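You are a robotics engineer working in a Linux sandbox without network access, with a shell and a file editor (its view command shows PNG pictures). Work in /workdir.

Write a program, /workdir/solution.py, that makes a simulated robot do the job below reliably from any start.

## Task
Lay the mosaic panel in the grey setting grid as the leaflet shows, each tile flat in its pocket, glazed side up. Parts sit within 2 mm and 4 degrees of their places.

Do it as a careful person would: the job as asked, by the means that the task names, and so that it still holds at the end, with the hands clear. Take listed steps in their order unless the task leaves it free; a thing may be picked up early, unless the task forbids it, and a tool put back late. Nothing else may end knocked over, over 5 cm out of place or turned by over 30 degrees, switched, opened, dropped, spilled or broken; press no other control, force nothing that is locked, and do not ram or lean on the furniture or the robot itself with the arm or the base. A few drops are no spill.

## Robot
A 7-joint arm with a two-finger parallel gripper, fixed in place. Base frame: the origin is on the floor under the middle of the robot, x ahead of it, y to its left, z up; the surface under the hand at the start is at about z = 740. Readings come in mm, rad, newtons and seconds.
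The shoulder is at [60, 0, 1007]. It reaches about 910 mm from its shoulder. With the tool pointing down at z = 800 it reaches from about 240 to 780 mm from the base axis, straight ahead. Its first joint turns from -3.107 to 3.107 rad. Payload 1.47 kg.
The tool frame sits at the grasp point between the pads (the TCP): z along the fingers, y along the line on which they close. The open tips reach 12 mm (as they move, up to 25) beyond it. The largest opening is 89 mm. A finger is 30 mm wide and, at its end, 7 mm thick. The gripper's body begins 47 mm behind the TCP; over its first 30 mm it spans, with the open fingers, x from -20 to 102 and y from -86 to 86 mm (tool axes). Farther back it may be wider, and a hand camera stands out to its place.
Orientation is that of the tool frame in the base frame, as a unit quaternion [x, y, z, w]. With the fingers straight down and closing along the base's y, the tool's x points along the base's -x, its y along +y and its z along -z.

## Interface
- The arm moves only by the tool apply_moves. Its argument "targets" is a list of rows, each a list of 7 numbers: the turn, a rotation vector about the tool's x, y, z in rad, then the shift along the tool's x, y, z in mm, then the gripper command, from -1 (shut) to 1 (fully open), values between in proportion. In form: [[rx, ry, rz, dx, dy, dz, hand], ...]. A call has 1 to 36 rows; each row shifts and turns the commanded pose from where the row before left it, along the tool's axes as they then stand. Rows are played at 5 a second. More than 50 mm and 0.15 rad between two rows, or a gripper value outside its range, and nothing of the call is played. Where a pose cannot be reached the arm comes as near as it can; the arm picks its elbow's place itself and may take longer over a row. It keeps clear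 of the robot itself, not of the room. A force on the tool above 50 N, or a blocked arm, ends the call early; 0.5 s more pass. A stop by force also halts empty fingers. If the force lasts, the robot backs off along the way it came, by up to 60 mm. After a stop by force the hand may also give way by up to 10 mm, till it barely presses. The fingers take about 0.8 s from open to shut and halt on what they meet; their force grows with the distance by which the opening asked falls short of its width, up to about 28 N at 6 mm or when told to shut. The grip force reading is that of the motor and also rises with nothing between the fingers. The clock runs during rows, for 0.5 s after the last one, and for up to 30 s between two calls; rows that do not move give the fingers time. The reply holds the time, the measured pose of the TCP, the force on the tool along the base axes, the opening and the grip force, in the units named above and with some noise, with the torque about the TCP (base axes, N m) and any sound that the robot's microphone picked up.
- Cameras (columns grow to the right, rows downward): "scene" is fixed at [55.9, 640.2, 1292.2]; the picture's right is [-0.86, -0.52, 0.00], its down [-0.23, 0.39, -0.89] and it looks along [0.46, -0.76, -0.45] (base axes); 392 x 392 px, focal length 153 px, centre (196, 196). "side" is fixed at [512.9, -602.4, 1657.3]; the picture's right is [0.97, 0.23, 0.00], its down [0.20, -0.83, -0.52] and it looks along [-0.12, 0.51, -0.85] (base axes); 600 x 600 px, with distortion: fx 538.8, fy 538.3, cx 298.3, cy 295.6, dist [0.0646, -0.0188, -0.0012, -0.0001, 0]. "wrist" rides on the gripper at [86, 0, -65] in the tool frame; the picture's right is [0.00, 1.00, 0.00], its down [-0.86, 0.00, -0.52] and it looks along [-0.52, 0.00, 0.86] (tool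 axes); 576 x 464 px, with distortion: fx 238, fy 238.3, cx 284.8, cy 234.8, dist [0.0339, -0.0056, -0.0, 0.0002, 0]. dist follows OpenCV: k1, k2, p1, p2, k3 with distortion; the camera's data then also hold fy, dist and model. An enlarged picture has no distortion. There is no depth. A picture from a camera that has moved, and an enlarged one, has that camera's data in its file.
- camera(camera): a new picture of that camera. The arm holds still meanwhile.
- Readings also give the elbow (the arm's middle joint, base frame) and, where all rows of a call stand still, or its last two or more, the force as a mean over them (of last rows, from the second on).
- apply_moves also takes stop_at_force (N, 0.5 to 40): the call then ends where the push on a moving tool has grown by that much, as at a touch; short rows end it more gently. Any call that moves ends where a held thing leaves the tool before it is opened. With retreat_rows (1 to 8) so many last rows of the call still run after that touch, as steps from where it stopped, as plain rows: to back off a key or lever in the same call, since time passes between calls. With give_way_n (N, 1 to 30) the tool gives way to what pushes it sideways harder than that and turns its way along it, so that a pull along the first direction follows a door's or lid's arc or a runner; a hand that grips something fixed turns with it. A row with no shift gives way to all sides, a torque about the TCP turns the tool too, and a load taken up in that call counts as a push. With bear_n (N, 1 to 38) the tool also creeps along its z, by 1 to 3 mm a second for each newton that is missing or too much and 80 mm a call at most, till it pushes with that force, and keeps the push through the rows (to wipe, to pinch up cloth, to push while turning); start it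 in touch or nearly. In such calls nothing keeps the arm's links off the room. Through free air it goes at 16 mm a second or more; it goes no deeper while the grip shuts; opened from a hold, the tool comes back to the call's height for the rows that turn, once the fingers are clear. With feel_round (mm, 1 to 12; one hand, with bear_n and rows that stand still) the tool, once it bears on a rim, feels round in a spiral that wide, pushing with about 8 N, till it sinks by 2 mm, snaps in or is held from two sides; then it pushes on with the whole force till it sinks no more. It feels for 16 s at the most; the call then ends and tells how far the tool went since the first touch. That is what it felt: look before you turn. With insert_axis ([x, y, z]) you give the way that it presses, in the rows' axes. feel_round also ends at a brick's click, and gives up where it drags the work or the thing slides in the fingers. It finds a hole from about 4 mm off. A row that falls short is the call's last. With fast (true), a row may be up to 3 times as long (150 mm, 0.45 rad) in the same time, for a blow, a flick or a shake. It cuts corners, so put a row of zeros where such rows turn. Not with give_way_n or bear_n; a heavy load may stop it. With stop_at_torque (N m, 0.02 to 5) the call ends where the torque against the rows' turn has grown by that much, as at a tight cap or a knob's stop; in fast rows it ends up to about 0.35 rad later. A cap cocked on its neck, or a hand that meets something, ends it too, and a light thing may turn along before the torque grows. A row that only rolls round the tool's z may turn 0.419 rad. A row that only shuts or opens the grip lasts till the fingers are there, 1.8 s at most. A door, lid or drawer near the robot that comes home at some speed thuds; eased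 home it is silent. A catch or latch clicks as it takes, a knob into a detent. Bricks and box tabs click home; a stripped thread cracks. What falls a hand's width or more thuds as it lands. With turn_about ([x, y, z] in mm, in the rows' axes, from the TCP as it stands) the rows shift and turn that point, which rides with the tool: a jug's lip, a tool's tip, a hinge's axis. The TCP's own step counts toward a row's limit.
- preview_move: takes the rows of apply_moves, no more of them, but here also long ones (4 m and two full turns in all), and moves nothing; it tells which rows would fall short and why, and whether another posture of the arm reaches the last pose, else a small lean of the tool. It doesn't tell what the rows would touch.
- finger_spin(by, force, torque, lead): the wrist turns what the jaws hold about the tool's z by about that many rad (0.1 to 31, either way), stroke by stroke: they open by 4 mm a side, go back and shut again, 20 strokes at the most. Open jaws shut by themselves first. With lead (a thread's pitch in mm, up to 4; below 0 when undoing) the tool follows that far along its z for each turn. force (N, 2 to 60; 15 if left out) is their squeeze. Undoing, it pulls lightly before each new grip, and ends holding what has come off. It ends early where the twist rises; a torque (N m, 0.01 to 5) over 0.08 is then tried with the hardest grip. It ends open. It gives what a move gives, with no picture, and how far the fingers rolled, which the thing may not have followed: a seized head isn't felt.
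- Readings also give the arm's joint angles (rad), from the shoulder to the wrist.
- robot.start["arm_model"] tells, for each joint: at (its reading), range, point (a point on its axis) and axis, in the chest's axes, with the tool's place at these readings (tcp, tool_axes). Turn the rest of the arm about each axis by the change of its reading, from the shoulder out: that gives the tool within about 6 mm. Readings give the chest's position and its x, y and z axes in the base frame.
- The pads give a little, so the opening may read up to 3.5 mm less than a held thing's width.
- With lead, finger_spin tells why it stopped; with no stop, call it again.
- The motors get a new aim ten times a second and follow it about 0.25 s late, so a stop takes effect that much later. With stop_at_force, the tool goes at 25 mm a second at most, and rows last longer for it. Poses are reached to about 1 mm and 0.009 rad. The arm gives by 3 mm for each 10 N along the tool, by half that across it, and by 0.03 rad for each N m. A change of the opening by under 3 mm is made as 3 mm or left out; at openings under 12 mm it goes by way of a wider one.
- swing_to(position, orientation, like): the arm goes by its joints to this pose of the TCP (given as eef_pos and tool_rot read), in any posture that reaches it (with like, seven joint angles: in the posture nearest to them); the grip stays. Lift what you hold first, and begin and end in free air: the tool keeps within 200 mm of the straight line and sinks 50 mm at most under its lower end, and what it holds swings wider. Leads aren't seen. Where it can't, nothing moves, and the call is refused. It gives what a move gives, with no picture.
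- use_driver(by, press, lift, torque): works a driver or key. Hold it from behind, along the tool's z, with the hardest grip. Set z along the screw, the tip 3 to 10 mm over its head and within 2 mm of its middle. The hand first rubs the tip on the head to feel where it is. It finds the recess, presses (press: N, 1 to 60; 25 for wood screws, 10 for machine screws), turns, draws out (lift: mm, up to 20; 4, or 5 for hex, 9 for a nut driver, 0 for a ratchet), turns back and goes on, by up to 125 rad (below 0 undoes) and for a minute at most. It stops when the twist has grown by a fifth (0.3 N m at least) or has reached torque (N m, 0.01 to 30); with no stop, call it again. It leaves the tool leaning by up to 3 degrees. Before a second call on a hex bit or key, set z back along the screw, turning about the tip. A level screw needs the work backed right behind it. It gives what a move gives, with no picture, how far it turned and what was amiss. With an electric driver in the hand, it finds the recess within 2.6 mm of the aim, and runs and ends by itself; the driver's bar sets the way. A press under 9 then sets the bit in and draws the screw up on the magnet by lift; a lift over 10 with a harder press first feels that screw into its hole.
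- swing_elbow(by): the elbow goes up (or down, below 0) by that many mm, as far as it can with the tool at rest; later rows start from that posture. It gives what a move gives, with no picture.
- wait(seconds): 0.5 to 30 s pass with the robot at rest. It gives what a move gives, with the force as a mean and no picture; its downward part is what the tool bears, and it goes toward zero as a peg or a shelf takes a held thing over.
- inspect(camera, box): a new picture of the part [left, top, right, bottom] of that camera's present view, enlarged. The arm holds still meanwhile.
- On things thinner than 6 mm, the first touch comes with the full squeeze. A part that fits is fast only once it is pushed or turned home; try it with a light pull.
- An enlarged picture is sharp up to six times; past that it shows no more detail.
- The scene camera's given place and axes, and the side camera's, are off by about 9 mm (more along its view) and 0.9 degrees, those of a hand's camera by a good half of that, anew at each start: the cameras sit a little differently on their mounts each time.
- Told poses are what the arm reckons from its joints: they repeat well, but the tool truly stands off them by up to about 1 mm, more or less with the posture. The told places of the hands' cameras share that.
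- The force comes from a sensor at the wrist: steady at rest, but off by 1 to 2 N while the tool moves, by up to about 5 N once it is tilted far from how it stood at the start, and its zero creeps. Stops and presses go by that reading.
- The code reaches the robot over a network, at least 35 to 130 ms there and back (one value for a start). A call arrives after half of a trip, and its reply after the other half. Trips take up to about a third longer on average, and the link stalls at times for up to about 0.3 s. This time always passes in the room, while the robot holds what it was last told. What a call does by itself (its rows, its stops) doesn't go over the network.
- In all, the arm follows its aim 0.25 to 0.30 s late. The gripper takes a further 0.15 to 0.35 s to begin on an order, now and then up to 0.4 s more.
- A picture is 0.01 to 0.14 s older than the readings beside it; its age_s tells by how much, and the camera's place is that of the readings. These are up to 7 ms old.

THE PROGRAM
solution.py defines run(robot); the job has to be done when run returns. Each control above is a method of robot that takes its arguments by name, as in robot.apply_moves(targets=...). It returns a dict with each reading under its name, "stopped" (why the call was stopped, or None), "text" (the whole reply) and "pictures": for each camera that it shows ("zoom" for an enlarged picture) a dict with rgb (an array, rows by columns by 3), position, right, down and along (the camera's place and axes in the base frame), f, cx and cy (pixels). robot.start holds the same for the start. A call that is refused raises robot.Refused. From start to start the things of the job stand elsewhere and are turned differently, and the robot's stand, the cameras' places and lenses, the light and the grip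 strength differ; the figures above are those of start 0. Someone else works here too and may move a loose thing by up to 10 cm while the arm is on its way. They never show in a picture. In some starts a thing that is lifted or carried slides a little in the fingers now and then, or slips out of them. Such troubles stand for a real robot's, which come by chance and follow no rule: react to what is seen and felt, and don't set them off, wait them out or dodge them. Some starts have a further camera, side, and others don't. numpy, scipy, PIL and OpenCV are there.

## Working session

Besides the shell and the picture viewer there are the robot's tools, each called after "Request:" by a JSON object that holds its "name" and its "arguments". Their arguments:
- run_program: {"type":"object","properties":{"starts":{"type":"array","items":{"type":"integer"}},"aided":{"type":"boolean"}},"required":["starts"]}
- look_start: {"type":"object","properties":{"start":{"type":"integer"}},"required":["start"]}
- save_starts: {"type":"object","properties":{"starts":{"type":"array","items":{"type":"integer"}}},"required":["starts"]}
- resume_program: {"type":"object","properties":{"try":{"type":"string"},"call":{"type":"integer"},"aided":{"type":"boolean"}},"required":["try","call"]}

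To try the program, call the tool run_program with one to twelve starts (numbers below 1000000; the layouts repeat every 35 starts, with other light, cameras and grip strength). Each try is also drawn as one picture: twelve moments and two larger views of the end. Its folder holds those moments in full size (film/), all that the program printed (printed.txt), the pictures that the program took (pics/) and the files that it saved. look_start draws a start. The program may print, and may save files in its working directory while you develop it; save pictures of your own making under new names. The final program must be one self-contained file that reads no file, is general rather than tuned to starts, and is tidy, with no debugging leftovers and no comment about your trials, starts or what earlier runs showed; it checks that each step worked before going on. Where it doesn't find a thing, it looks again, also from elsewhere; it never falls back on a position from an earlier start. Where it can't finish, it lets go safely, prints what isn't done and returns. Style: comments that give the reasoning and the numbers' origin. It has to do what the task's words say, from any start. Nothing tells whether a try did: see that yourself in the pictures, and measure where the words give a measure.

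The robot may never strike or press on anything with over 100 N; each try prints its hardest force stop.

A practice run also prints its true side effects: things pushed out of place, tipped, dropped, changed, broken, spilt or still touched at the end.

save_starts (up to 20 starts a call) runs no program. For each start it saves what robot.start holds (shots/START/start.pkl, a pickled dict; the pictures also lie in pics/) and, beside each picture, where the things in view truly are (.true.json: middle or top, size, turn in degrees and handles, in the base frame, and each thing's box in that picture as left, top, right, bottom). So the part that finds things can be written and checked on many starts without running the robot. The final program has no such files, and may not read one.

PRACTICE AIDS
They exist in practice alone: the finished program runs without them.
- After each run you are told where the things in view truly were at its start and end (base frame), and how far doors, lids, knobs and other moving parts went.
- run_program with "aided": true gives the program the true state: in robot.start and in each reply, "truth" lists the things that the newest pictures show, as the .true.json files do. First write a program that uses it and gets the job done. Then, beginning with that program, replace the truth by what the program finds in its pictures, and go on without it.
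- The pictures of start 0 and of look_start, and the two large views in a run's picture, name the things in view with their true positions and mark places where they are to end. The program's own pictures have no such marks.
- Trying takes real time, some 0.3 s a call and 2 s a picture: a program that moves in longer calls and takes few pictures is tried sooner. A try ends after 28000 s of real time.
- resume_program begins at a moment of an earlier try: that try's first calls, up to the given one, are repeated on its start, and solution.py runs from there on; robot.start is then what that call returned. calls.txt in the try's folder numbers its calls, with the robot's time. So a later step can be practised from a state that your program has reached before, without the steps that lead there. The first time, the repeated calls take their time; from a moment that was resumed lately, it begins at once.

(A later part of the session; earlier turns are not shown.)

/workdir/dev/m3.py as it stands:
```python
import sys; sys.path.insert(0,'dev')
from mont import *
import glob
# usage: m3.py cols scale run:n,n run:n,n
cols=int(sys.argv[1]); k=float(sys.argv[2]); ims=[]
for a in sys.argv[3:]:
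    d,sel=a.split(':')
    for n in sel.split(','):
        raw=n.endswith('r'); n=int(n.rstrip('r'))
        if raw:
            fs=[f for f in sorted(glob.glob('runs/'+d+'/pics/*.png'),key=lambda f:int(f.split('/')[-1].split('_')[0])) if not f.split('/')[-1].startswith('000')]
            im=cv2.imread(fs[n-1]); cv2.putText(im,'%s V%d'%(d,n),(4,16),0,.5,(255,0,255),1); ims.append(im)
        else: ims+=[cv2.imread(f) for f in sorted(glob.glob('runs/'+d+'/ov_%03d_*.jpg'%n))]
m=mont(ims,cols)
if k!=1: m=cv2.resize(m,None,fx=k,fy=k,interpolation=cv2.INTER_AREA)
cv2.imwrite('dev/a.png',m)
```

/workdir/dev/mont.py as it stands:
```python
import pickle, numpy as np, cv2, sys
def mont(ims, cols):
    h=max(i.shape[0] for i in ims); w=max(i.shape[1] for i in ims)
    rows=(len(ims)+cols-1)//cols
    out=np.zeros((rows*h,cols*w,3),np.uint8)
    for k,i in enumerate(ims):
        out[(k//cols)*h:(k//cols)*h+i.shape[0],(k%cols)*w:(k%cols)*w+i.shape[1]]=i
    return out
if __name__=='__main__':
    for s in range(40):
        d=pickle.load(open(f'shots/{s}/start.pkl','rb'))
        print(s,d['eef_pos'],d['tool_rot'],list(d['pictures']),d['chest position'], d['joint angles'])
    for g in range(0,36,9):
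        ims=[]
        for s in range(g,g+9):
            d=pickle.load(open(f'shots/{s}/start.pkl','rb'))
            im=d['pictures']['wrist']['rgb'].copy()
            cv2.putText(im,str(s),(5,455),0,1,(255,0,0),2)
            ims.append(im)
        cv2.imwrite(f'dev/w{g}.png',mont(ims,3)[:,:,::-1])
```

```bash
cd /workdir; grep -n "" runs/013_start62/log.txt | sed -n 68,175p | cut -c1-170
```

```text
68:  76.5 #59    . at P(426.1 393.8 788.3 y2.358 l0.002) err [0.33 -0.38 6.90] w 0.00 F [-0.10 0.00 0.30] elb 1240 q7 -1.36 NOT-ARRIVED STOP stopped in row 12: the force 
69:  76.5 #59   < touch P(425.8 394.2 788.4 y2.359 l0.000) = -0.10
70:  77.6 #60   . at P(425.4 394.0 829.6 y2.358 l0.004) err [-0.70 0.20 -0.40] w 0.00 F [-0.20 0.00 -0.30] elb 1254 q7 -1.39  
71:  77.6 #60  < seat = True
72:  77.6 #60 < lay = None
73:  77.6 #60 > lay the white 49 x 23 tile at column 5, row 1
74:  77.6 #60  > pick T(white 49x23 111.1 514.6 746.0 y1.287 t0.000) G(P(111.1 514.6 768.3 y1.287 l0.000) 49/23 open 35)
75:  80.2 #62   . at P(111.6 513.2 829.7 y1.290 l-0.001) err [0.49 -1.42 -0.30] w 34.70 F [0.20 -0.10 0.10] elb 1264 q7 0.33  
76:  80.2 #63   picture V14
77:  80.2 #63   tiles V14 1 (T(white 49x23 111.8 515.9 746.0 y1.281 t0.000))
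78:  81.7 #64   . at P(111.3 515.9 786.9 y1.284 l-0.007) err [-0.51 0.01 -0.49] w 34.70 F [-0.10 0.00 0.00] elb 1248 q7 0.37  
79:  83.2 #65   . at P(111.9 515.7 768.5 y1.284 l0.003) err [0.09 -0.19 0.11] w 34.70 F [0.00 0.60 -0.10] elb 1242 q7 0.39  
80:  84.7 #66   . at P(111.9 515.7 768.6 y1.277 l0.003) err [0.05 -0.09 0.15] w 23.10 F [0.10 0.30 0.40] elb 1242 q7 0.40  
81:  85.9 #67   . at P(111.7 515.2 806.0 y1.274 l0.002) err [-0.20 -0.50 -0.00] w 23.10 F [0.00 0.20 0.00] elb 1256 q7 0.36  
82:  85.9 #67  < pick = T(white 49x23 0.1 -0.0 22.6 y0.000 t0.000)
83:  85.9 #67  VEER [3.31 0.03 0.01]
84:  85.9 #67  > place the white 49 x 23 tile at column 5, row 1 T(white 49x23 0.1 -0.0 22.6 y0.000 t0.000)
85:  89.9 #69   . at P(483.4 337.5 804.7 y-0.769 l-0.007) err [0.02 0.59 -1.30] w 23.10 F [-0.20 0.50 0.00] elb 1248 q7 1.40  
86:  91.4 #70   . at P(484.3 337.2 788.9 y-0.769 l-0.005) err [0.92 0.29 -1.26] w 23.10 F [-0.30 0.10 -0.10] elb 1242 q7 1.37  
87:  91.4 #71   picture V15
88:  91.4 #71   fit (V15) T(white 49x23 484.3 337.5 766.4 y-0.769 t0.006) share 0.99 d [-0.16 0.16 0.08] r [-0.01 0.09 0.02]
89:  91.4 #71   refit 22 [0.23 -0.19 -0.14] yaw 1.0
90:  92.8 #72   . at P(483.2 336.6 790.5 y-0.769 l0.006) err [-0.33 0.15 0.47] w 23.10 F [-0.10 0.00 -0.20] elb 1243 q7 1.39  
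91:  94.2 #73   . at P(483.1 336.6 790.4 y-0.769 l0.006) err [-0.27 0.08 0.14] w 24.80 F [0.00 0.00 -0.10] elb 1243 q7 1.39  
92:  95.6 #74   . at P(483.1 336.6 790.4 y-0.769 l0.006) err [-0.13 0.04 0.07] w 27.50 F [-0.10 0.30 0.00] elb 1243 q7 1.39  
93:  96.7 #75   . at P(483.6 336.7 801.7 y-0.769 l0.006) err [0.50 0.10 -0.33] w 27.50 F [-0.40 0.10 -0.20] elb 1247 q7 1.39  
94:  96.7 #75  < place = True
95:  96.7 #75  > seat the white 49 x 23 tile at column 5, row 1
96:  98.1 #76    . at P(481.1 339.1 799.9 y-0.786 l-0.003) err [0.03 -0.07 -0.50] w 0.00 F [-0.10 0.00 -0.10] elb 1246 q7 1.40  
97: 100.7 #77    . at P(481.5 339.3 792.0 y-0.786 l-0.007) err [0.43 0.13 10.60] w 0.00 F [-0.60 0.00 0.60] elb 1244 q7 1.40 NOT-ARRIVED STOP stopped in row 10: the force
98: 100.7 #77   < touch P(481.1 339.2 788.4 y-0.783 l0.000) = 3.60
99: 107.3 #78   . at P(482.1 337.9 788.5 y-0.786 l0.010) err [1.03 -1.27 -3.50] w 0.00 F [0.40 -1.80 4.20] elb 1242 q7 1.41  
100: 108.4 #79    . at P(479.8 339.8 796.3 y-0.775 l-0.004) err [-1.27 0.63 -4.10] w 0.00 F [-0.20 0.00 -0.20] elb 1246 q7 1.40 NOT-ARRIVED 
101: 108.4 #79   < touch P(481.1 339.2 788.4 y-0.783 l0.000) = None
102: 109.3 #80   . at P(479.5 339.9 830.0 y-0.777 l-0.004) err [-0.30 0.10 -0.00] w 0.00 F [-0.10 0.00 -0.60] elb 1256 q7 1.41  
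103: 109.3 #80  < seat = False
104: 109.3 #80  > recover the white 49 x 23 tile at column 5, row 1
105: 110.1 #81   . at P(480.0 340.0 831.1 y-0.777 l-0.004) err [0.50 0.10 1.10] w 0.00 F [-0.20 0.00 0.00] elb 1256 q7 1.41  
106: 115.5 #83   . at P(514.6 289.1 900.7 y2.180 l0.295) err [-1.00 0.83 0.70] w 88.70 F [0.00 0.30 0.30] elb 1267 q7 -1.82  
107: 115.5 #84   picture V16
108: 115.5 #84   tiles V16 4 (T(yellow 49x23 482.7 419.3 746.0 y1.987 t0.000))
109: 115.5 #84   fit (V16) T(white 49x23 601.5 411.3 764.6 y1.538 t0.047) share 0.12 d [-2.61 -2.47 2.14] r [-0.11 -4.72 -3.28]
110: 115.5 #84   fit (V16) T(white 49x23 520.6 484.9 768.0 y2.204 t0.057) share 0.57 d [4.68 1.20 5.52] r [-3.32 -4.65 2.11]
111: 115.5 #84   fit (V16) T(white 49x23 618.6 379.6 766.1 y2.385 t0.140) share 0.37 d [-2.05 -0.33 3.58] r [12.67 -6.02 -5.51]
112: 115.5 #84   fit (V16) T(white 49x23 609.9 388.7 765.5 y2.389 t0.139) share 0.25 d [-0.00 -1.71 2.95] r [12.18 -6.81 -5.08]
113: 115.5 #84   fit (V16) T(white 49x23 604.7 396.6 761.3 y2.423 t0.181) share 0.25 d [0.00 1.25 -1.16] r [11.73 -13.81 -9.88]
114: 115.5 #84   fit (V16) T(white 49x23 637.3 363.3 762.8 y2.394 t0.152) share 0.31 d [0.17 0.20 0.26] r [13.75 -6.50 -4.48]
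115: 115.5 #84   fit (V16) T(white 49x23 525.8 469.4 770.5 y2.310 t0.147) share 0.31 d [0.00 0.81 7.99] r [7.56 12.57 3.59]
116: 115.5 #84   fit (V16) T(white 49x23 587.2 415.4 758.9 y1.828 t0.128) share 0.17 d [-3.35 0.32 -3.58] r [-5.30 11.70 8.59]
117: 115.5 #84   STRAY V16 T(white 49x23 520.6 484.9 768.0 y2.204 t0.057)
118: 115.5 #84   > push_home the white 49 x 23 tile at column 5, row 1 T(white 49x23 520.6 484.9 768.0 y2.204 t0.057)
119: 115.5 #84    TRAVEL-FAILED P(520.6 484.9 830.0 y2.204 l0.000)
120: 119.0 #86    . at P(422.5 231.4 1130.9 y2.177 l0.001) err [-0.34 0.65 0.90] w 88.70 F [-0.70 0.00 -0.20] elb 1304 q7 -1.65  
121: 120.5 #87    . at P(356.4 311.7 1129.7 y2.204 l-0.002) err [0.25 -0.06 -0.30] w 88.70 F [-0.50 0.10 -0.10] elb 1304 q7 -1.39  
122: 120.5 #87    TRAVEL-FAILED P(520.6 484.9 830.0 y2.204 l0.000)
123: 121.4 #88    . at P(356.3 311.8 1129.7 y2.204 l0.000) err [-0.10 0.10 0.00] w 88.70 F [-0.30 -0.40 -0.20] elb 1304 q7 -1.39  
124: 121.4 #88   < push_home = None
125: 122.3 #89   . at P(356.3 311.8 1129.7 y2.204 l0.000) err [0.00 0.00 0.00] w 88.70 F [-0.40 0.30 -0.40] elb 1304 q7 -1.39  
126: 127.7 #91   . at P(418.3 456.2 900.3 y-0.689 l0.292) err [0.22 -0.06 0.30] w 88.70 F [0.10 0.40 0.00] elb 1247 q7 1.86  
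127: 127.7 #92   picture V17
128: 127.7 #92   tiles V17 3 (T(yellow 49x23 483.3 420.8 745.9 y1.983 t0.000))
129: 127.7 #92   fit (V17) T(white 49x23 622.5 499.3 757.2 y-0.008 t0.045) share 0.31 d [-5.13 0.43 -5.26] r [4.02 -1.97 -0.75]
130: 127.7 #92   fit (V17) T(white 49x23 620.8 507.9 761.5 y-0.004 t0.045) share 0.24 d [-0.75 -0.00 -1.00] r [0.47 -4.47 -0.37]
131: 127.7 #92   fit (V17) T(white 49x23 615.2 513.8 759.6 y0.033 t0.030) share 0.17 d [-0.40 -3.07 -2.87] r [1.34 -2.74 3.33]
132: 127.7 #92   fit (V17) T(white 49x23 611.9 525.7 765.9 y0.004 t0.002) share 0.27 d [2.32 -0.16 3.39] r [-0.16 0.14 0.38]
133: 127.7 #92   fit (V17) T(white 49x23 528.5 594.5 760.3 y0.003 t0.095) share 0.24 d [-4.59 -0.33 -2.19] r [1.55 -9.41 0.34]
134: 127.7 #92   fit (V17) T(white 49x23 525.7 604.4 762.6 y-0.014 t0.003) share 0.15 d [-2.92 0.58 0.06] r [0.00 -0.32 -1.42]
135: 127.7 #92   fit (V17) T(white 49x23 541.8 602.9 763.4 y-0.003 t0.036) share 0.11 d [2.70 -0.98 0.86] r [3.57 -0.24 -0.26]
136: 127.7 #92   fit (V17) T(white 49x23 548.2 609.7 760.8 y0.251 t0.045) share 0.04 d [-0.00 -1.11 -1.73] r [4.17 1.78 -1.15]
137: 127.7 #92   STRAY V17 T(white 49x23 622.5 499.3 757.2 y-0.008 t0.045)
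138: 127.7 #92   > push_home the white 49 x 23 tile at column 5, row 1 T(white 49x23 622.5 499.3 757.2 y-0.008 t0.045)
139: 127.7 #92    TRAVEL-FAILED P(622.5 499.3 830.0 y-0.008 l0.000)
140: 131.0 #94    . at P(325.5 338.1 1129.1 y-0.692 l-0.003) err [-0.10 -0.07 -0.90] w 88.70 F [-0.20 0.50 -0.20] elb 1304 q7 1.59  
141: 132.8 #95    . at P(382.1 285.6 1129.7 y-0.006 l-0.004) err [0.52 0.14 -0.30] w 88.70 F [-0.30 0.30 -0.20] elb 1304 q7 0.74  
142: 132.8 #95    TRAVEL-FAILED P(622.5 499.3 830.0 y-0.008 l0.000)
143: 133.7 #96    . at P(381.9 285.9 1129.7 y-0.006 l-0.002) err [-0.20 0.30 0.00] w 88.70 F [-0.40 0.30 -0.10] elb 1304 q7 0.74  
144: 133.7 #96   < push_home = None
145: 134.5 #97   . at P(381.9 285.9 1129.8 y-0.006 l-0.002) err [0.00 0.00 0.10] w 88.70 F [-0.10 0.20 -0.10] elb 1304 q7 0.74  
146: 137.1 #99   . at P(494.2 386.1 901.5 y0.722 l0.744) err [0.44 1.06 1.50] w 88.70 F [0.00 0.20 0.00] elb 1281 q7 0.63  
147: 137.1 #100   picture V18
148: 137.1 #100   tiles V18 2 (T(yellow 49x23 482.1 420.1 745.9 y1.980 t0.000))
149: 137.1 #100   fit (V18) T(white 49x23 728.1 392.8 760.8 y0.167 t0.032) share 0.38 d [-1.37 -1.95 -1.75] r [-3.17 0.15 16.66]
150: 137.1 #100   fit (V18) T(white 49x23 723.6 404.0 760.6 y0.105 t0.011) share 0.24 d [-1.35 -1.24 -1.92] r [0.58 -0.95 10.54]
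151: 137.1 #100   fit (V18) T(white 49x23 718.9 413.9 762.3 y0.077 t0.118) share 0.29 d [-0.08 -0.40 -0.23] r [-11.79 -0.24 7.67]
152: 137.1 #100   fit (V18) T(white 49x23 724.9 414.5 756.6 y0.100 t0.139) share 0.29 d [-4.58 0.16 -5.93] r [-12.78 -5.59 9.65]
153: 137.1 #100   fit (V18) T(white 49x23 709.3 418.8 758.0 y-0.039 t0.095) share 0.30 d [-3.68 -4.51 -4.53] r [6.26 -7.20 -3.70]
154: 137.1 #100   fit (V18) T(white 49x23 719.9 423.3 757.5 y-0.010 t0.051) share 0.12 d [-3.54 -0.00 -5.01] r [1.41 -4.92 -1.00]
155: 137.1 #100   fit (V18) T(white 49x23 706.3 432.0 761.3 y-0.009 t0.086) share 0.30 d [-0.70 -0.25 -1.17] r [1.40 -8.44 -0.80]
156: 137.1 #100   fit (V18) T(white 49x23 711.1 432.5 754.7 y-0.036 t0.112) share 0.30 d [-6.36 0.18 -7.78] r [3.85 -10.52 -3.35]
157: 137.1 #100   STRAY V18 T(white 49x23 728.1 392.8 760.8 y0.167 t0.032)
158: 137.1 #100   > push_home the white 49 x 23 tile at column 5, row 1 T(white 49x23 728.1 392.8 760.8 y0.167 t0.032)
159: 137.1 #100    TRAVEL-FAILED P(728.1 392.8 830.0 y0.167 l0.000)
160: 141.3 #102    . at P(380.3 285.4 1129.7 y0.730 l0.006) err [-1.03 -0.34 -0.30] w 88.70 F [-0.10 0.00 -0.10] elb 1303 q7 -0.08  
161: 142.8 #103    . at P(430.7 217.6 1130.3 y0.168 l-0.004) err [0.03 -0.35 0.30] w 88.70 F [-0.10 0.40 -0.20] elb 1304 q7 0.36  
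162: 142.8 #103    TRAVEL-FAILED P(728.1 392.8 830.0 y0.167 l0.000)
163: 143.6 #104    . at P(430.4 217.9 1130.5 y0.170 l-0.004) err [-0.30 0.30 0.20] w 88.70 F [-0.20 0.10 0.00] elb 1304 q7 0.36  
164: 143.6 #104   < push_home = None
165: 144.5 #105   . at P(430.4 217.9 1130.4 y0.170 l-0.004) err [0.00 0.00 -0.10] w 88.70 F [0.20 0.10 -0.30] elb 1304 q7 0.36  
166: 148.3 #107   . at P(583.5 251.8 900.7 y2.027 l0.289) err [1.29 -0.57 0.70] w 88.70 F [0.00 -0.10 0.20] elb 1248 q7 -1.84  
167: 148.3 #108   picture V19
168: 148.3 #108   tiles V19 5 ()
169: 148.3 #108   fit (V19) T(white 49x23 824.2 333.2 761.8 y0.005 t0.011) share 0.24 d [-0.41 2.90 -0.70] r [-0.38 -1.08 0.53]
170: 148.3 #108   fit (V19) T(white 49x23 834.4 332.5 760.4 y-0.002 t0.012) share 0.26 d [-0.72 -0.82 -2.07] r [0.60 1.02 -0.20]
171: 148.3 #108   fit (V19) T(white 49x23 816.8 337.0 759.2 y-0.007 t0.072) share 0.38 d [-1.77 -2.36 -3.29] r [6.98 -1.95 -0.68]
172: 148.3 #108   fit (V19) T(white 49x23 829.9 340.7 765.1 y0.014 t0.032) share 0.22 d [0.85 -1.65 2.57] r [1.64 -2.75 1.44]
173: 148.3 #108   fit (V19) T(white 49x23 807.9 347.4 757.2 y0.054 t0.069) share 0.16 d [-3.18 0.51 -5.31] r [1.47 -6.72 5.46]
174: 148.3 #108   fit (V19) T(white 49x23 821.8 353.1 764.6 y0.033 t0.025) share 0.19 d [0.24 3.29 2.10] r [-1.04 -2.28 3.33]
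175: 148.3 #108   fit (V19) T(white 49x23 803.2 354.3 761.3 y-0.001 t0.097) share 0.12 d [-0.39 -0.00 -1.20] r [0.34 -9.65 -0.11]
```

```bash
cd /workdir; grep -n "STRAY\|VEER\|< touch\|passed its\|> \(push\|put\|recover\|seat\|lay\)" runs/013_start71/log.txt | awk -F: '$1>500' | cut -c1-130 | sed 's/P([^)]*)//' | head -120; python3 dev/m3.py 3 1.0 013_start62:16r,16 013_start71:45
```

```text
508: 441.0 #346  VEER [2.95 -1.89 0.04]
520: 450.3 #354  > seat the grey 49 x 23 tile at column 6, row 5
523: 453.9 #356   < touch  = 3.60
524: 457.0 #357   . at  err [4.16 0.49 0.10] w 0.00 F [-0.40 0.10 0.50] elb 1276 q7 -1.73 NOT-A
527: 460.3 #359   < touch  = 3.40
528: 464.8 #360   . at  err [2.46 5.09 -0.20] w 0.00 F [-0.80 -0.90 0.70] elb 1275 q7 -1.60 NOT
531: 468.3 #362   < touch  = 3.50
532: 469.8 #363   . at  err [-0.44 0.09 -0.20] w 0.00 F [-0.60 0.10 -0.20] elb 1277 q7 -1.78 NO
535: 473.0 #365   < touch  = 3.60
536: 477.6 #366   . at  err [2.76 4.59 -0.30] w 0.00 F [-0.50 -0.40 0.60] elb 1275 q7 -1.63 NOT
539: 480.9 #368   < touch  = 3.20
542: 481.6 #369  > recover the grey 49 x 23 tile at column 6, row 5
555: 483.8 #373   STRAY V45 T(grey 49x23 465.0 209.8 760.0 y2.372 t0.084)
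556: 483.8 #373   > push_home the grey 49 x 23 tile at column 6, row 5 T(grey 49x23 465.0 209.8 760.0 y2.372 t0.084)
560: 489.8 #377    < touch  = 1.72
564: 492.3 #379   > seat the grey 49 x 23 tile at column 6, row 5
567: 495.9 #381    < touch  = 3.40
571: 505.1 #384    < touch  = 3.60
572: 506.8 #385    . at  err [0.46 0.19 -0.30] w 0.00 F [-0.50 0.00 0.10] elb 1277 q7 -1.77 NOT
575: 510.0 #387    < touch  = 3.30
576: 513.2 #388    . at  err [7.76 2.29 0.10] w 0.00 F [-0.40 0.20 0.50] elb 1274 q7 -1.72 NOT-
579: 516.6 #390    < touch  = 3.30
580: 518.8 #391    . at  err [3.16 3.89 -0.20] w 0.00 F [-0.10 -0.30 -0.20] elb 1275 q7 -1.73 N
583: 522.1 #393    < touch  = 3.30
596: 529.8 #398   STRAY V46 T(grey 49x23 469.9 204.4 774.7 y2.349 t0.040)
613: 541.4 #409   STRAY V47 T(grey 49x23 461.4 213.0 775.2 y2.346 t0.018)
632: 556.3 #420   STRAY V48 T(grey 49x23 461.9 211.8 774.1 y2.339 t0.036)
648: 570.5 #431   STRAY V49 T(grey 49x23 469.3 204.6 773.1 y2.344 t0.067)
663: 582.2 #442   STRAY V50 T(grey 49x23 470.3 202.4 760.9 y2.357 t0.039)
669: 590.2 #448   > put_aside G( 23/49 open 61)
689: 610.6 #464  VEER [-0.39 -3.10 -0.02]
702: 619.3 #473  > seat the grey 49 x 23 tile at column 6, row 5
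705: 623.3 #475   < touch  = 2.90
709: 633.5 #478   < touch  = -0.10
713: 634.5 #479 > lay the white 49 x 49 tile at column 8, row 4
723: 643.0 #486  VEER [3.50 -1.09 -0.03]
736: 652.3 #495  > seat the white 49 x 49 tile at column 8, row 4
739: 656.1 #497   < touch  = 2.20
743: 665.9 #500   < touch  = 2.00
747: 676.2 #503   < touch  = 1.30
750: 684.2 #505   < touch  = None
753: 684.9 #506  > recover the white 49 x 49 tile at column 8, row 4
760: 688.1 #510   STRAY V56 T(white 49x49 531.8 158.3 763.9 y2.345 t0.041)
766: 696.9 #516   > put_aside G( 49/49 open 61)
786: 718.7 #532  VEER [0.64 -3.07 0.02]
798: 728.2 #540  > seat the white 49 x 49 tile at column 8, row 4
801: 732.3 #542   < touch  = 3.30
802: 735.6 #543   . at  err [2.55 -2.58 0.10] w 0.00 F [-0.70 -0.20 0.30] elb 1262 q7 -0.24 NOT
805: 739.0 #545   < touch  = 3.70
809: 748.8 #548   < touch  = 3.30
810: 751.9 #549   . at  err [0.55 -6.68 0.50] w 0.00 F [-0.10 -0.60 0.70] elb 1266 q7 -0.22 NOT-
813: 755.5 #551   < touch  = 3.20
817: 765.2 #554   < touch  = 3.00
820: 766.0 #555  > recover the white 49 x 49 tile at column 8, row 4
826: 769.2 #559   STRAY V60 T(white 49x49 494.1 171.6 764.2 y2.345 t0.017)
832: 780.1 #565   > put_aside G( 49/49 open 61)
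865: 812.6 #591  > seat the white 49 x 49 tile at column 8, row 4
868: 817.0 #593   < touch  = 0.10
872: 818.0 #594 > lay the yellow 49 x 23 tile at column 10, row 4
881: 826.9 #601   < touch  = 0.18
895: 842.2 #611  VEER [-0.79 -2.29 -0.06]
910: 852.7 #621  > seat the yellow 49 x 23 tile at column 10, row 4
913: 856.4 #623   < touch  = 3.30
917: 866.3 #626   < touch  = -0.10
921: 867.3 #627 > lay the green 101 x 23 tile at column 1, row 6
942: 883.3 #642  VEER [3.56 -0.53 0.00]
954: 893.2 #650  > seat the green 101 x 23 tile at column 1, row 6
957: 897.0 #652   < touch  = 2.80
961: 907.2 #655   < touch  = 0.10
965: 908.2 #656 > lay the white 49 x 23 tile at column 5, row 6
975: 916.7 #663  VEER [2.68 -2.43 -0.04]
987: 926.5 #671  > seat the white 49 x 23 tile at column 5, row 6
990: 930.5 #673   < touch  = 3.60
991: 937.1 #674   . at  err [2.33 -3.32 0.10] w 0.00 F [-1.00 -0.10 0.90] elb 1286 q7 1.19 NOT
994: 940.4 #676   < touch  = 3.20
998: 949.9 #679   < touch  = 3.10
999: 951.5 #680   . at  err [2.53 -0.82 0.70] w 0.00 F [-0.20 0.00 -0.70] elb 1287 q7 1.14 NOT-
1002: 954.6 #682   < touch  = 3.20
1003: 957.8 #683   . at  err [2.13 4.08 -0.40] w 0.00 F [-0.20 -0.40 0.10] elb 1286 q7 1.17 NOT
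1006: 961.4 #685   < touch  = 3.10
1009: 962.2 #686  > recover the white 49 x 23 tile at column 5, row 6
1022: 968.0 #690   STRAY V73 T(white 49x23 435.8 201.6 761.5 y2.380 t0.045)
1028: 976.8 #696   > put_aside G( 23/49 open 61)
1048: 995.1 #712  VEER [0.13 -1.85 0.02]
1060:1002.4 #720  > seat the white 49 x 23 tile at column 5, row 6
1063:1006.7 #722   < touch  = -0.10
1067:1007.7 #723 > lay the green 101 x 23 tile at column 7, row 6
1076:1018.6 #730   < touch  = 0.05
1102:1042.5 #749  > seat the green 101 x 23 tile at column 7, row 6
1105:1046.7 #751   < touch  = -0.10
```

View /workdir/dev/a.png

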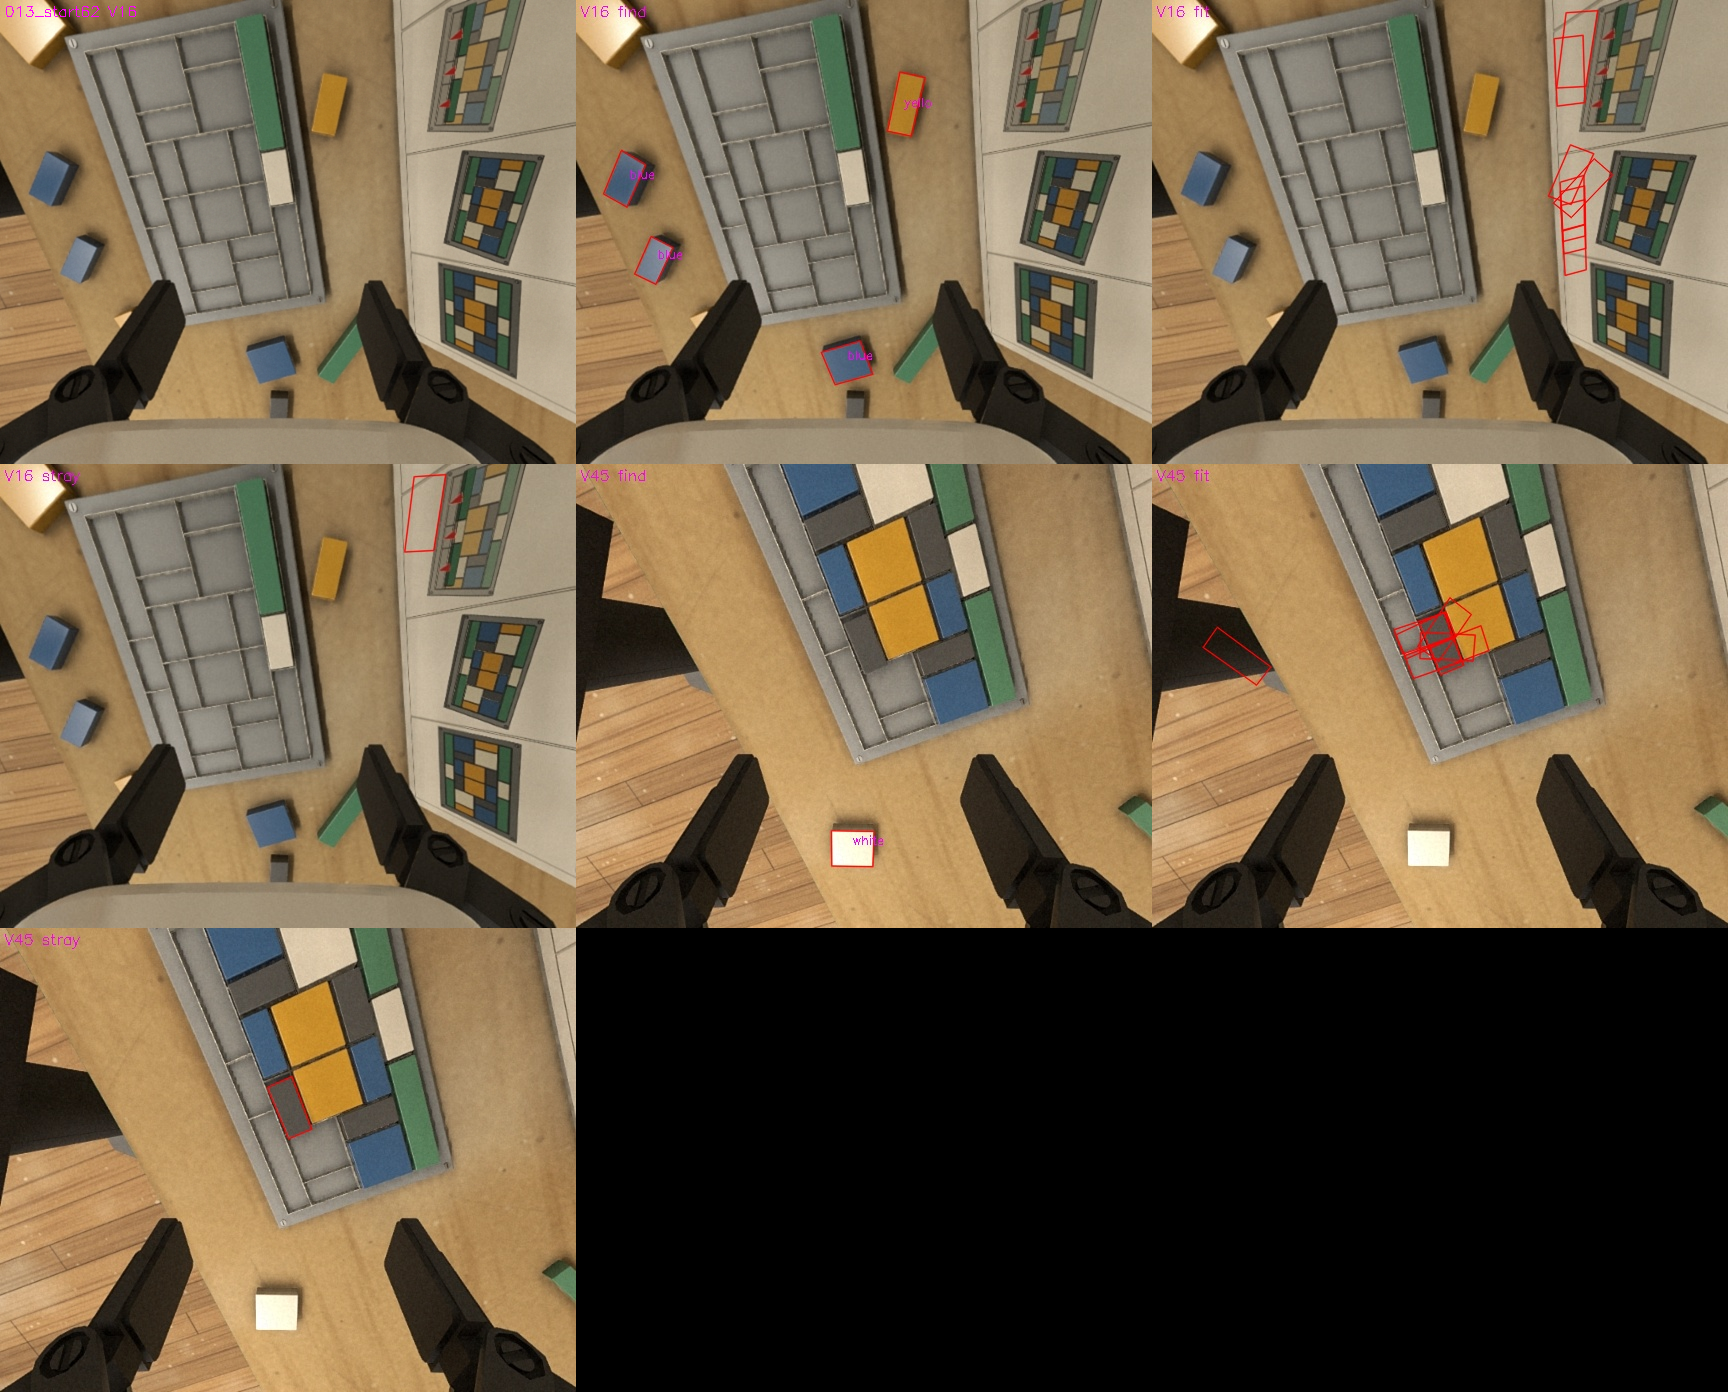

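```bash
cd /workdir; n=$(grep -n "> slide T(white 49x49" runs/013_start74/log.txt | head -1 | cut -d: -f1); grep board runs/013_start74/log.txt; sed -n "$((n-2)),$((n+50))p" runs/013_start74/log.txt | cut -c1-200
```

```text
   7.8 #8 board Board(560 466 y-0.681)
  30.9 #28 board Board(560 471 y-0.684)
 537.2 #406 < lay = None
 537.2 #406 > lay the white 49 x 49 tile at column 8, row 4
 537.2 #406  > slide T(white 49x49 831.8 354.7 746.1 y0.050 t0.001)
 541.4 #408   . at P(587.2 242.2 900.0 y0.429 l0.900) err [0.20 -0.01 0.00] w 88.90 F [0.50 -0.40 0.70] elb 1196 q7 -1.35  
 541.4 #409   picture V51
 541.4 #409   tiles V51 3 ()
 541.4 #409   < plan_slide T(white 49x49 827.7 352.9 746.0 y0.057 t0.000) = (P(823.4 345.7 779.4 y1.031 l0.850), P(723.4 172.4 779.4 y1.031 l0.850))
 543.2 #410   . at P(587.7 242.2 900.3 y0.427 l0.902) err [0.60 -0.01 0.30] w 88.90 F [0.60 -0.40 0.60] elb 1270 q7 -0.52  
 543.2 #410   TRAVEL-FAILED P(823.4 345.7 830.0 y1.031 l0.850)
 546.8 #412   . at P(451.7 180.4 1129.6 y0.427 l-0.006) err [0.90 1.03 -0.40] w 88.90 F [0.60 -0.70 0.70] elb 1304 q7 0.02  
 549.0 #413   . at P(451.8 177.0 1128.1 y1.028 l0.000) err [0.08 -0.37 -1.90] w 88.90 F [0.50 -0.60 0.40] elb 1304 q7 -0.60  
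 549.0 #413   TRAVEL-FAILED P(823.4 345.7 830.0 y1.031 l0.850)
 549.0 #413  < slide = False
 549.0 #413  > slide T(white 49x49 827.7 352.9 746.0 y0.057 t0.000)
 552.5 #415   . at P(587.0 243.2 898.7 y0.436 l0.901) err [0.01 0.96 -1.30] w 88.90 F [0.00 0.00 0.80] elb 1277 q7 -2.64  
 552.5 #416   picture V52
 552.5 #416   tiles V52 3 ()
 552.5 #416   < plan_slide T(white 49x49 831.4 355.6 746.1 y0.052 t0.001) = (P(827.1 348.3 779.5 y1.032 l0.850), P(727.1 175.1 779.5 y1.032 l0.850))
 552.5 #416   TRAVEL-FAILED P(827.1 348.3 830.0 y1.032 l0.850)
 556.0 #418   . at P(449.7 179.7 1130.0 y0.433 l0.003) err [-0.73 -0.48 0.00] w 88.90 F [0.30 0.00 0.60] elb 1267 q7 -0.44  
 559.1 #419   . at P(451.4 177.9 1127.7 y1.036 l-0.002) err [-0.12 0.10 -2.30] w 88.90 F [0.20 -0.40 0.50] elb 1304 q7 -0.61  
 559.1 #419   TRAVEL-FAILED P(827.1 348.3 830.0 y1.032 l0.850)
 559.1 #419  < slide = False
 559.1 #419  > slide T(white 49x49 831.4 355.6 746.1 y0.052 t0.001)
 563.2 #421   . at P(587.1 243.3 898.7 y0.429 l0.900) err [0.37 0.50 -1.30] w 88.90 F [0.30 -0.50 0.80] elb 1246 q7 -0.98  
 563.2 #422   picture V53
 563.2 #422   tiles V53 3 ()
 563.2 #422   < plan_slide T(white 49x49 828.6 352.9 746.0 y0.058 t0.000) = (P(824.3 345.6 779.4 y1.030 l0.850), P(716.3 158.6 779.4 y1.030 l0.850))
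 564.8 #423   . at P(586.7 243.3 898.6 y0.430 l0.903) err [-0.22 0.25 -0.75] w 88.90 F [0.40 -0.40 0.90] elb 1271 q7 -0.43  
 564.8 #423   TRAVEL-FAILED P(824.3 345.6 830.0 y1.030 l0.850)
 568.2 #425   . at P(451.6 180.9 1129.7 y0.429 l0.002) err [1.24 0.58 -0.30] w 88.90 F [-0.20 -0.50 0.90] elb 1304 q7 0.02  
 570.4 #426   . at P(452.1 176.9 1128.2 y1.031 l0.002) err [0.30 -0.28 -1.80] w 88.90 F [0.20 -0.60 0.80] elb 1305 q7 -0.61  
 570.4 #426   TRAVEL-FAILED P(824.3 345.6 830.0 y1.030 l0.850)
 570.4 #426  < slide = False
 570.4 #426  > slide T(white 49x49 828.6 352.9 746.0 y0.058 t0.000)
 573.8 #428   . at P(586.4 242.4 898.4 y0.429 l0.899) err [-0.71 0.42 -1.60] w 88.90 F [-0.10 -0.60 0.80] elb 1277 q7 -2.65  
 573.8 #429   picture V54
 573.8 #429   tiles V54 2 ()
 573.8 #429   < plan_slide T(white 49x49 831.3 355.7 746.1 y0.057 t0.001) = (P(826.9 348.5 779.5 y1.032 l0.850), P(698.9 126.8 779.5 y1.032 l0.850))
 573.8 #429   TRAVEL-FAILED P(826.9 348.5 830.0 y1.032 l0.850)
 577.2 #431   . at P(449.7 179.4 1129.9 y0.423 l0.003) err [-0.88 -0.46 -0.10] w 88.90 F [-0.10 -0.50 0.50] elb 1266 q7 -0.43  
 580.2 #432   . at P(451.3 178.2 1128.1 y1.034 l0.000) err [-0.18 0.31 -1.90] w 88.90 F [-0.10 -0.50 0.50] elb 1304 q7 -0.61  
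 580.2 #432   TRAVEL-FAILED P(826.9 348.5 830.0 y1.032 l0.850)
 580.2 #432  < slide = False
 580.2 #432  > slide T(white 49x49 831.3 355.7 746.1 y0.057 t0.001)
 584.5 #434   . at P(587.3 242.4 899.1 y0.430 l0.900) err [0.62 -0.53 -0.90] w 88.90 F [-0.10 -0.30 0.60] elb 1276 q7 -2.62  
 584.5 #435   picture V55
 584.5 #435   tiles V55 2 ()
 584.5 #435   < plan_slide T(white 49x49 831.2 355.8 746.1 y0.053 t0.001) = (P(826.9 348.5 779.5 y1.032 l0.850), P(679.8 201.5 779.5 y1.032 l0.850))
 584.5 #435   TRAVEL-FAILED P(826.9 348.5 830.0 y1.032 l0.850)
 588.0 #437   . at P(450.4 177.8 1129.7 y0.423 l0.003) err [-0.30 -1.80 -0.30] w 88.90 F [0.20 -0.70 0.50] elb 1266 q7 -0.44  
 591.1 #438   . at P(451.4 177.2 1127.8 y1.034 l-0.000) err [-0.07 -0.72 -2.20] w 88.90 F [0.60 -0.70 0.00] elb 1305 q7 -0.61  
 591.1 #438   TRAVEL-FAILED P(826.9 348.5 830.0 y1.032 l0.850)
```

```bash
cd /workdir; n=$(grep -n "> slide T(yellow 49x49" runs/013_start51/log.txt | head -1 | cut -d: -f1); grep board runs/013_start51/log.txt; sed -n "$((n-2)),$((n+40))p" runs/013_start51/log.txt | cut -c1-200
```

```text
   6.7 #6 board Board(781 -68 y-1.623)
  32.2 #26 board Board(775 -70 y-1.624)
 528.7 #354 < lay = None
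 528.7 #354 > lay the yellow 49 x 49 tile at column 6, row 3
 528.7 #354  > slide T(yellow 49x49 842.1 -359.8 746.0 y1.988 t0.000)
 531.5 #356   . at P(586.2 -242.6 899.5 y-0.432 l0.899) err [-0.72 -0.21 -0.50] w 88.80 F [1.30 1.70 -1.50] elb 1275 q7 -0.15  
 531.5 #357   picture V42
 531.5 #357   tiles V42 2 ()
 531.5 #357   < plan_slide T(yellow 49x49 842.8 -359.8 746.0 y1.988 t0.000) = (P(834.4 -359.5 779.3 y-0.031 l0.850), P(664.4 -313.9 779.3 y-0.031 l0.850))
 531.5 #357   TRAVEL-FAILED P(834.4 -359.5 830.0 y-0.031 l0.850)
 534.4 #359   . at P(450.1 -179.7 1130.2 y-0.436 l0.006) err [-0.40 0.33 0.20] w 88.80 F [0.20 0.60 0.80] elb 1304 q7 0.02  
 535.8 #360   . at P(450.5 -181.2 1129.9 y-0.030 l0.002) err [0.48 -0.13 -0.10] w 88.80 F [0.30 -0.50 0.50] elb 1304 q7 -0.40  
 535.8 #360   TRAVEL-FAILED P(834.4 -359.5 830.0 y-0.031 l0.850)
 535.8 #360  < slide = False
 535.8 #360  > slide T(yellow 49x49 842.8 -359.8 746.0 y1.988 t0.000)
 539.0 #362   . at P(586.8 -241.6 900.0 y-0.432 l0.898) err [-0.21 0.61 0.00] w 88.80 F [1.00 0.80 -1.60] elb 1261 q7 -0.76  
 539.0 #363   picture V43
 539.0 #363   tiles V43 2 ()
 539.0 #363   < plan_slide T(yellow 49x49 842.7 -360.3 745.9 y1.986 t0.000) = (P(834.2 -360.1 779.3 y-0.031 l0.850), P(664.2 -314.5 779.3 y-0.031 l0.850))
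 541.0 #364   . at P(586.7 -241.8 899.9 y-0.432 l0.898) err [-0.20 0.10 -0.10] w 88.80 F [1.10 1.30 -1.60] elb 1275 q7 -0.13  
 541.0 #364   TRAVEL-FAILED P(834.2 -360.1 830.0 y-0.031 l0.850)
 544.1 #366   . at P(450.7 -179.4 1129.2 y-0.429 l0.006) err [-0.09 0.00 -0.80] w 88.80 F [0.30 0.20 0.50] elb 1304 q7 0.01  
 546.2 #367   . at P(450.2 -181.5 1129.3 y-0.034 l0.006) err [0.30 -0.18 -0.70] w 88.80 F [0.20 0.20 0.20] elb 1305 q7 -0.40  
 546.2 #367   TRAVEL-FAILED P(834.2 -360.1 830.0 y-0.031 l0.850)
 546.2 #367  < slide = False
 546.2 #367  > slide T(yellow 49x49 842.7 -360.3 745.9 y1.986 t0.000)
 550.0 #369   . at P(586.7 -241.9 899.0 y-0.434 l0.896) err [-0.15 0.65 -1.00] w 88.80 F [1.20 1.10 -1.70] elb 1262 q7 -0.72  
 550.0 #370   picture V44
 550.0 #370   tiles V44 2 ()
 550.0 #370   < plan_slide T(yellow 49x49 842.6 -360.3 746.0 y1.983 t0.000) = (P(834.1 -360.1 779.3 y-0.032 l0.850), P(656.4 -312.4 779.3 y-0.032 l0.850))
 550.0 #370   TRAVEL-FAILED P(834.1 -360.1 830.0 y-0.032 l0.850)
 554.3 #372   . at P(451.2 -179.4 1129.5 y-0.429 l0.002) err [0.44 0.07 -0.50] w 88.80 F [0.40 0.20 0.40] elb 1304 q7 0.01  
 556.5 #373   . at P(450.6 -181.5 1129.8 y-0.034 l0.004) err [0.71 -0.16 -0.20] w 88.80 F [0.40 0.20 0.50] elb 1304 q7 -0.40  
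 556.5 #373   TRAVEL-FAILED P(834.1 -360.1 830.0 y-0.032 l0.850)
 556.5 #373  < slide = False
 556.5 #373  > slide T(yellow 49x49 842.6 -360.3 746.0 y1.983 t0.000)
 559.9 #375   . at P(585.9 -242.3 900.1 y-0.434 l0.893) err [-0.94 0.28 0.10] w 88.80 F [1.40 1.30 -1.50] elb 1262 q7 -0.76  
 559.9 #376   picture V45
 559.9 #376   tiles V45 2 ()
 559.9 #376   < plan_slide T(yellow 49x49 842.4 -360.4 745.9 y1.988 t0.000) = (P(834.0 -360.1 779.3 y-0.032 l0.850), P(640.8 -308.4 779.3 y-0.032 l0.850))
 559.9 #376   TRAVEL-FAILED P(834.0 -360.1 830.0 y-0.032 l0.850)
 564.3 #378   . at P(451.2 -179.3 1128.4 y-0.427 l0.004) err [0.66 0.64 -1.60] w 88.80 F [0.50 0.30 0.30] elb 1304 q7 0.01  
 566.5 #379   . at P(449.8 -181.8 1129.6 y-0.034 l0.002) err [-0.07 -0.41 -0.40] w 88.80 F [0.30 -0.10 0.60] elb 1304 q7 -0.40  
 566.5 #379   TRAVEL-FAILED P(834.0 -360.1 830.0 y-0.032 l0.850)
 566.5 #379  < slide = False
```

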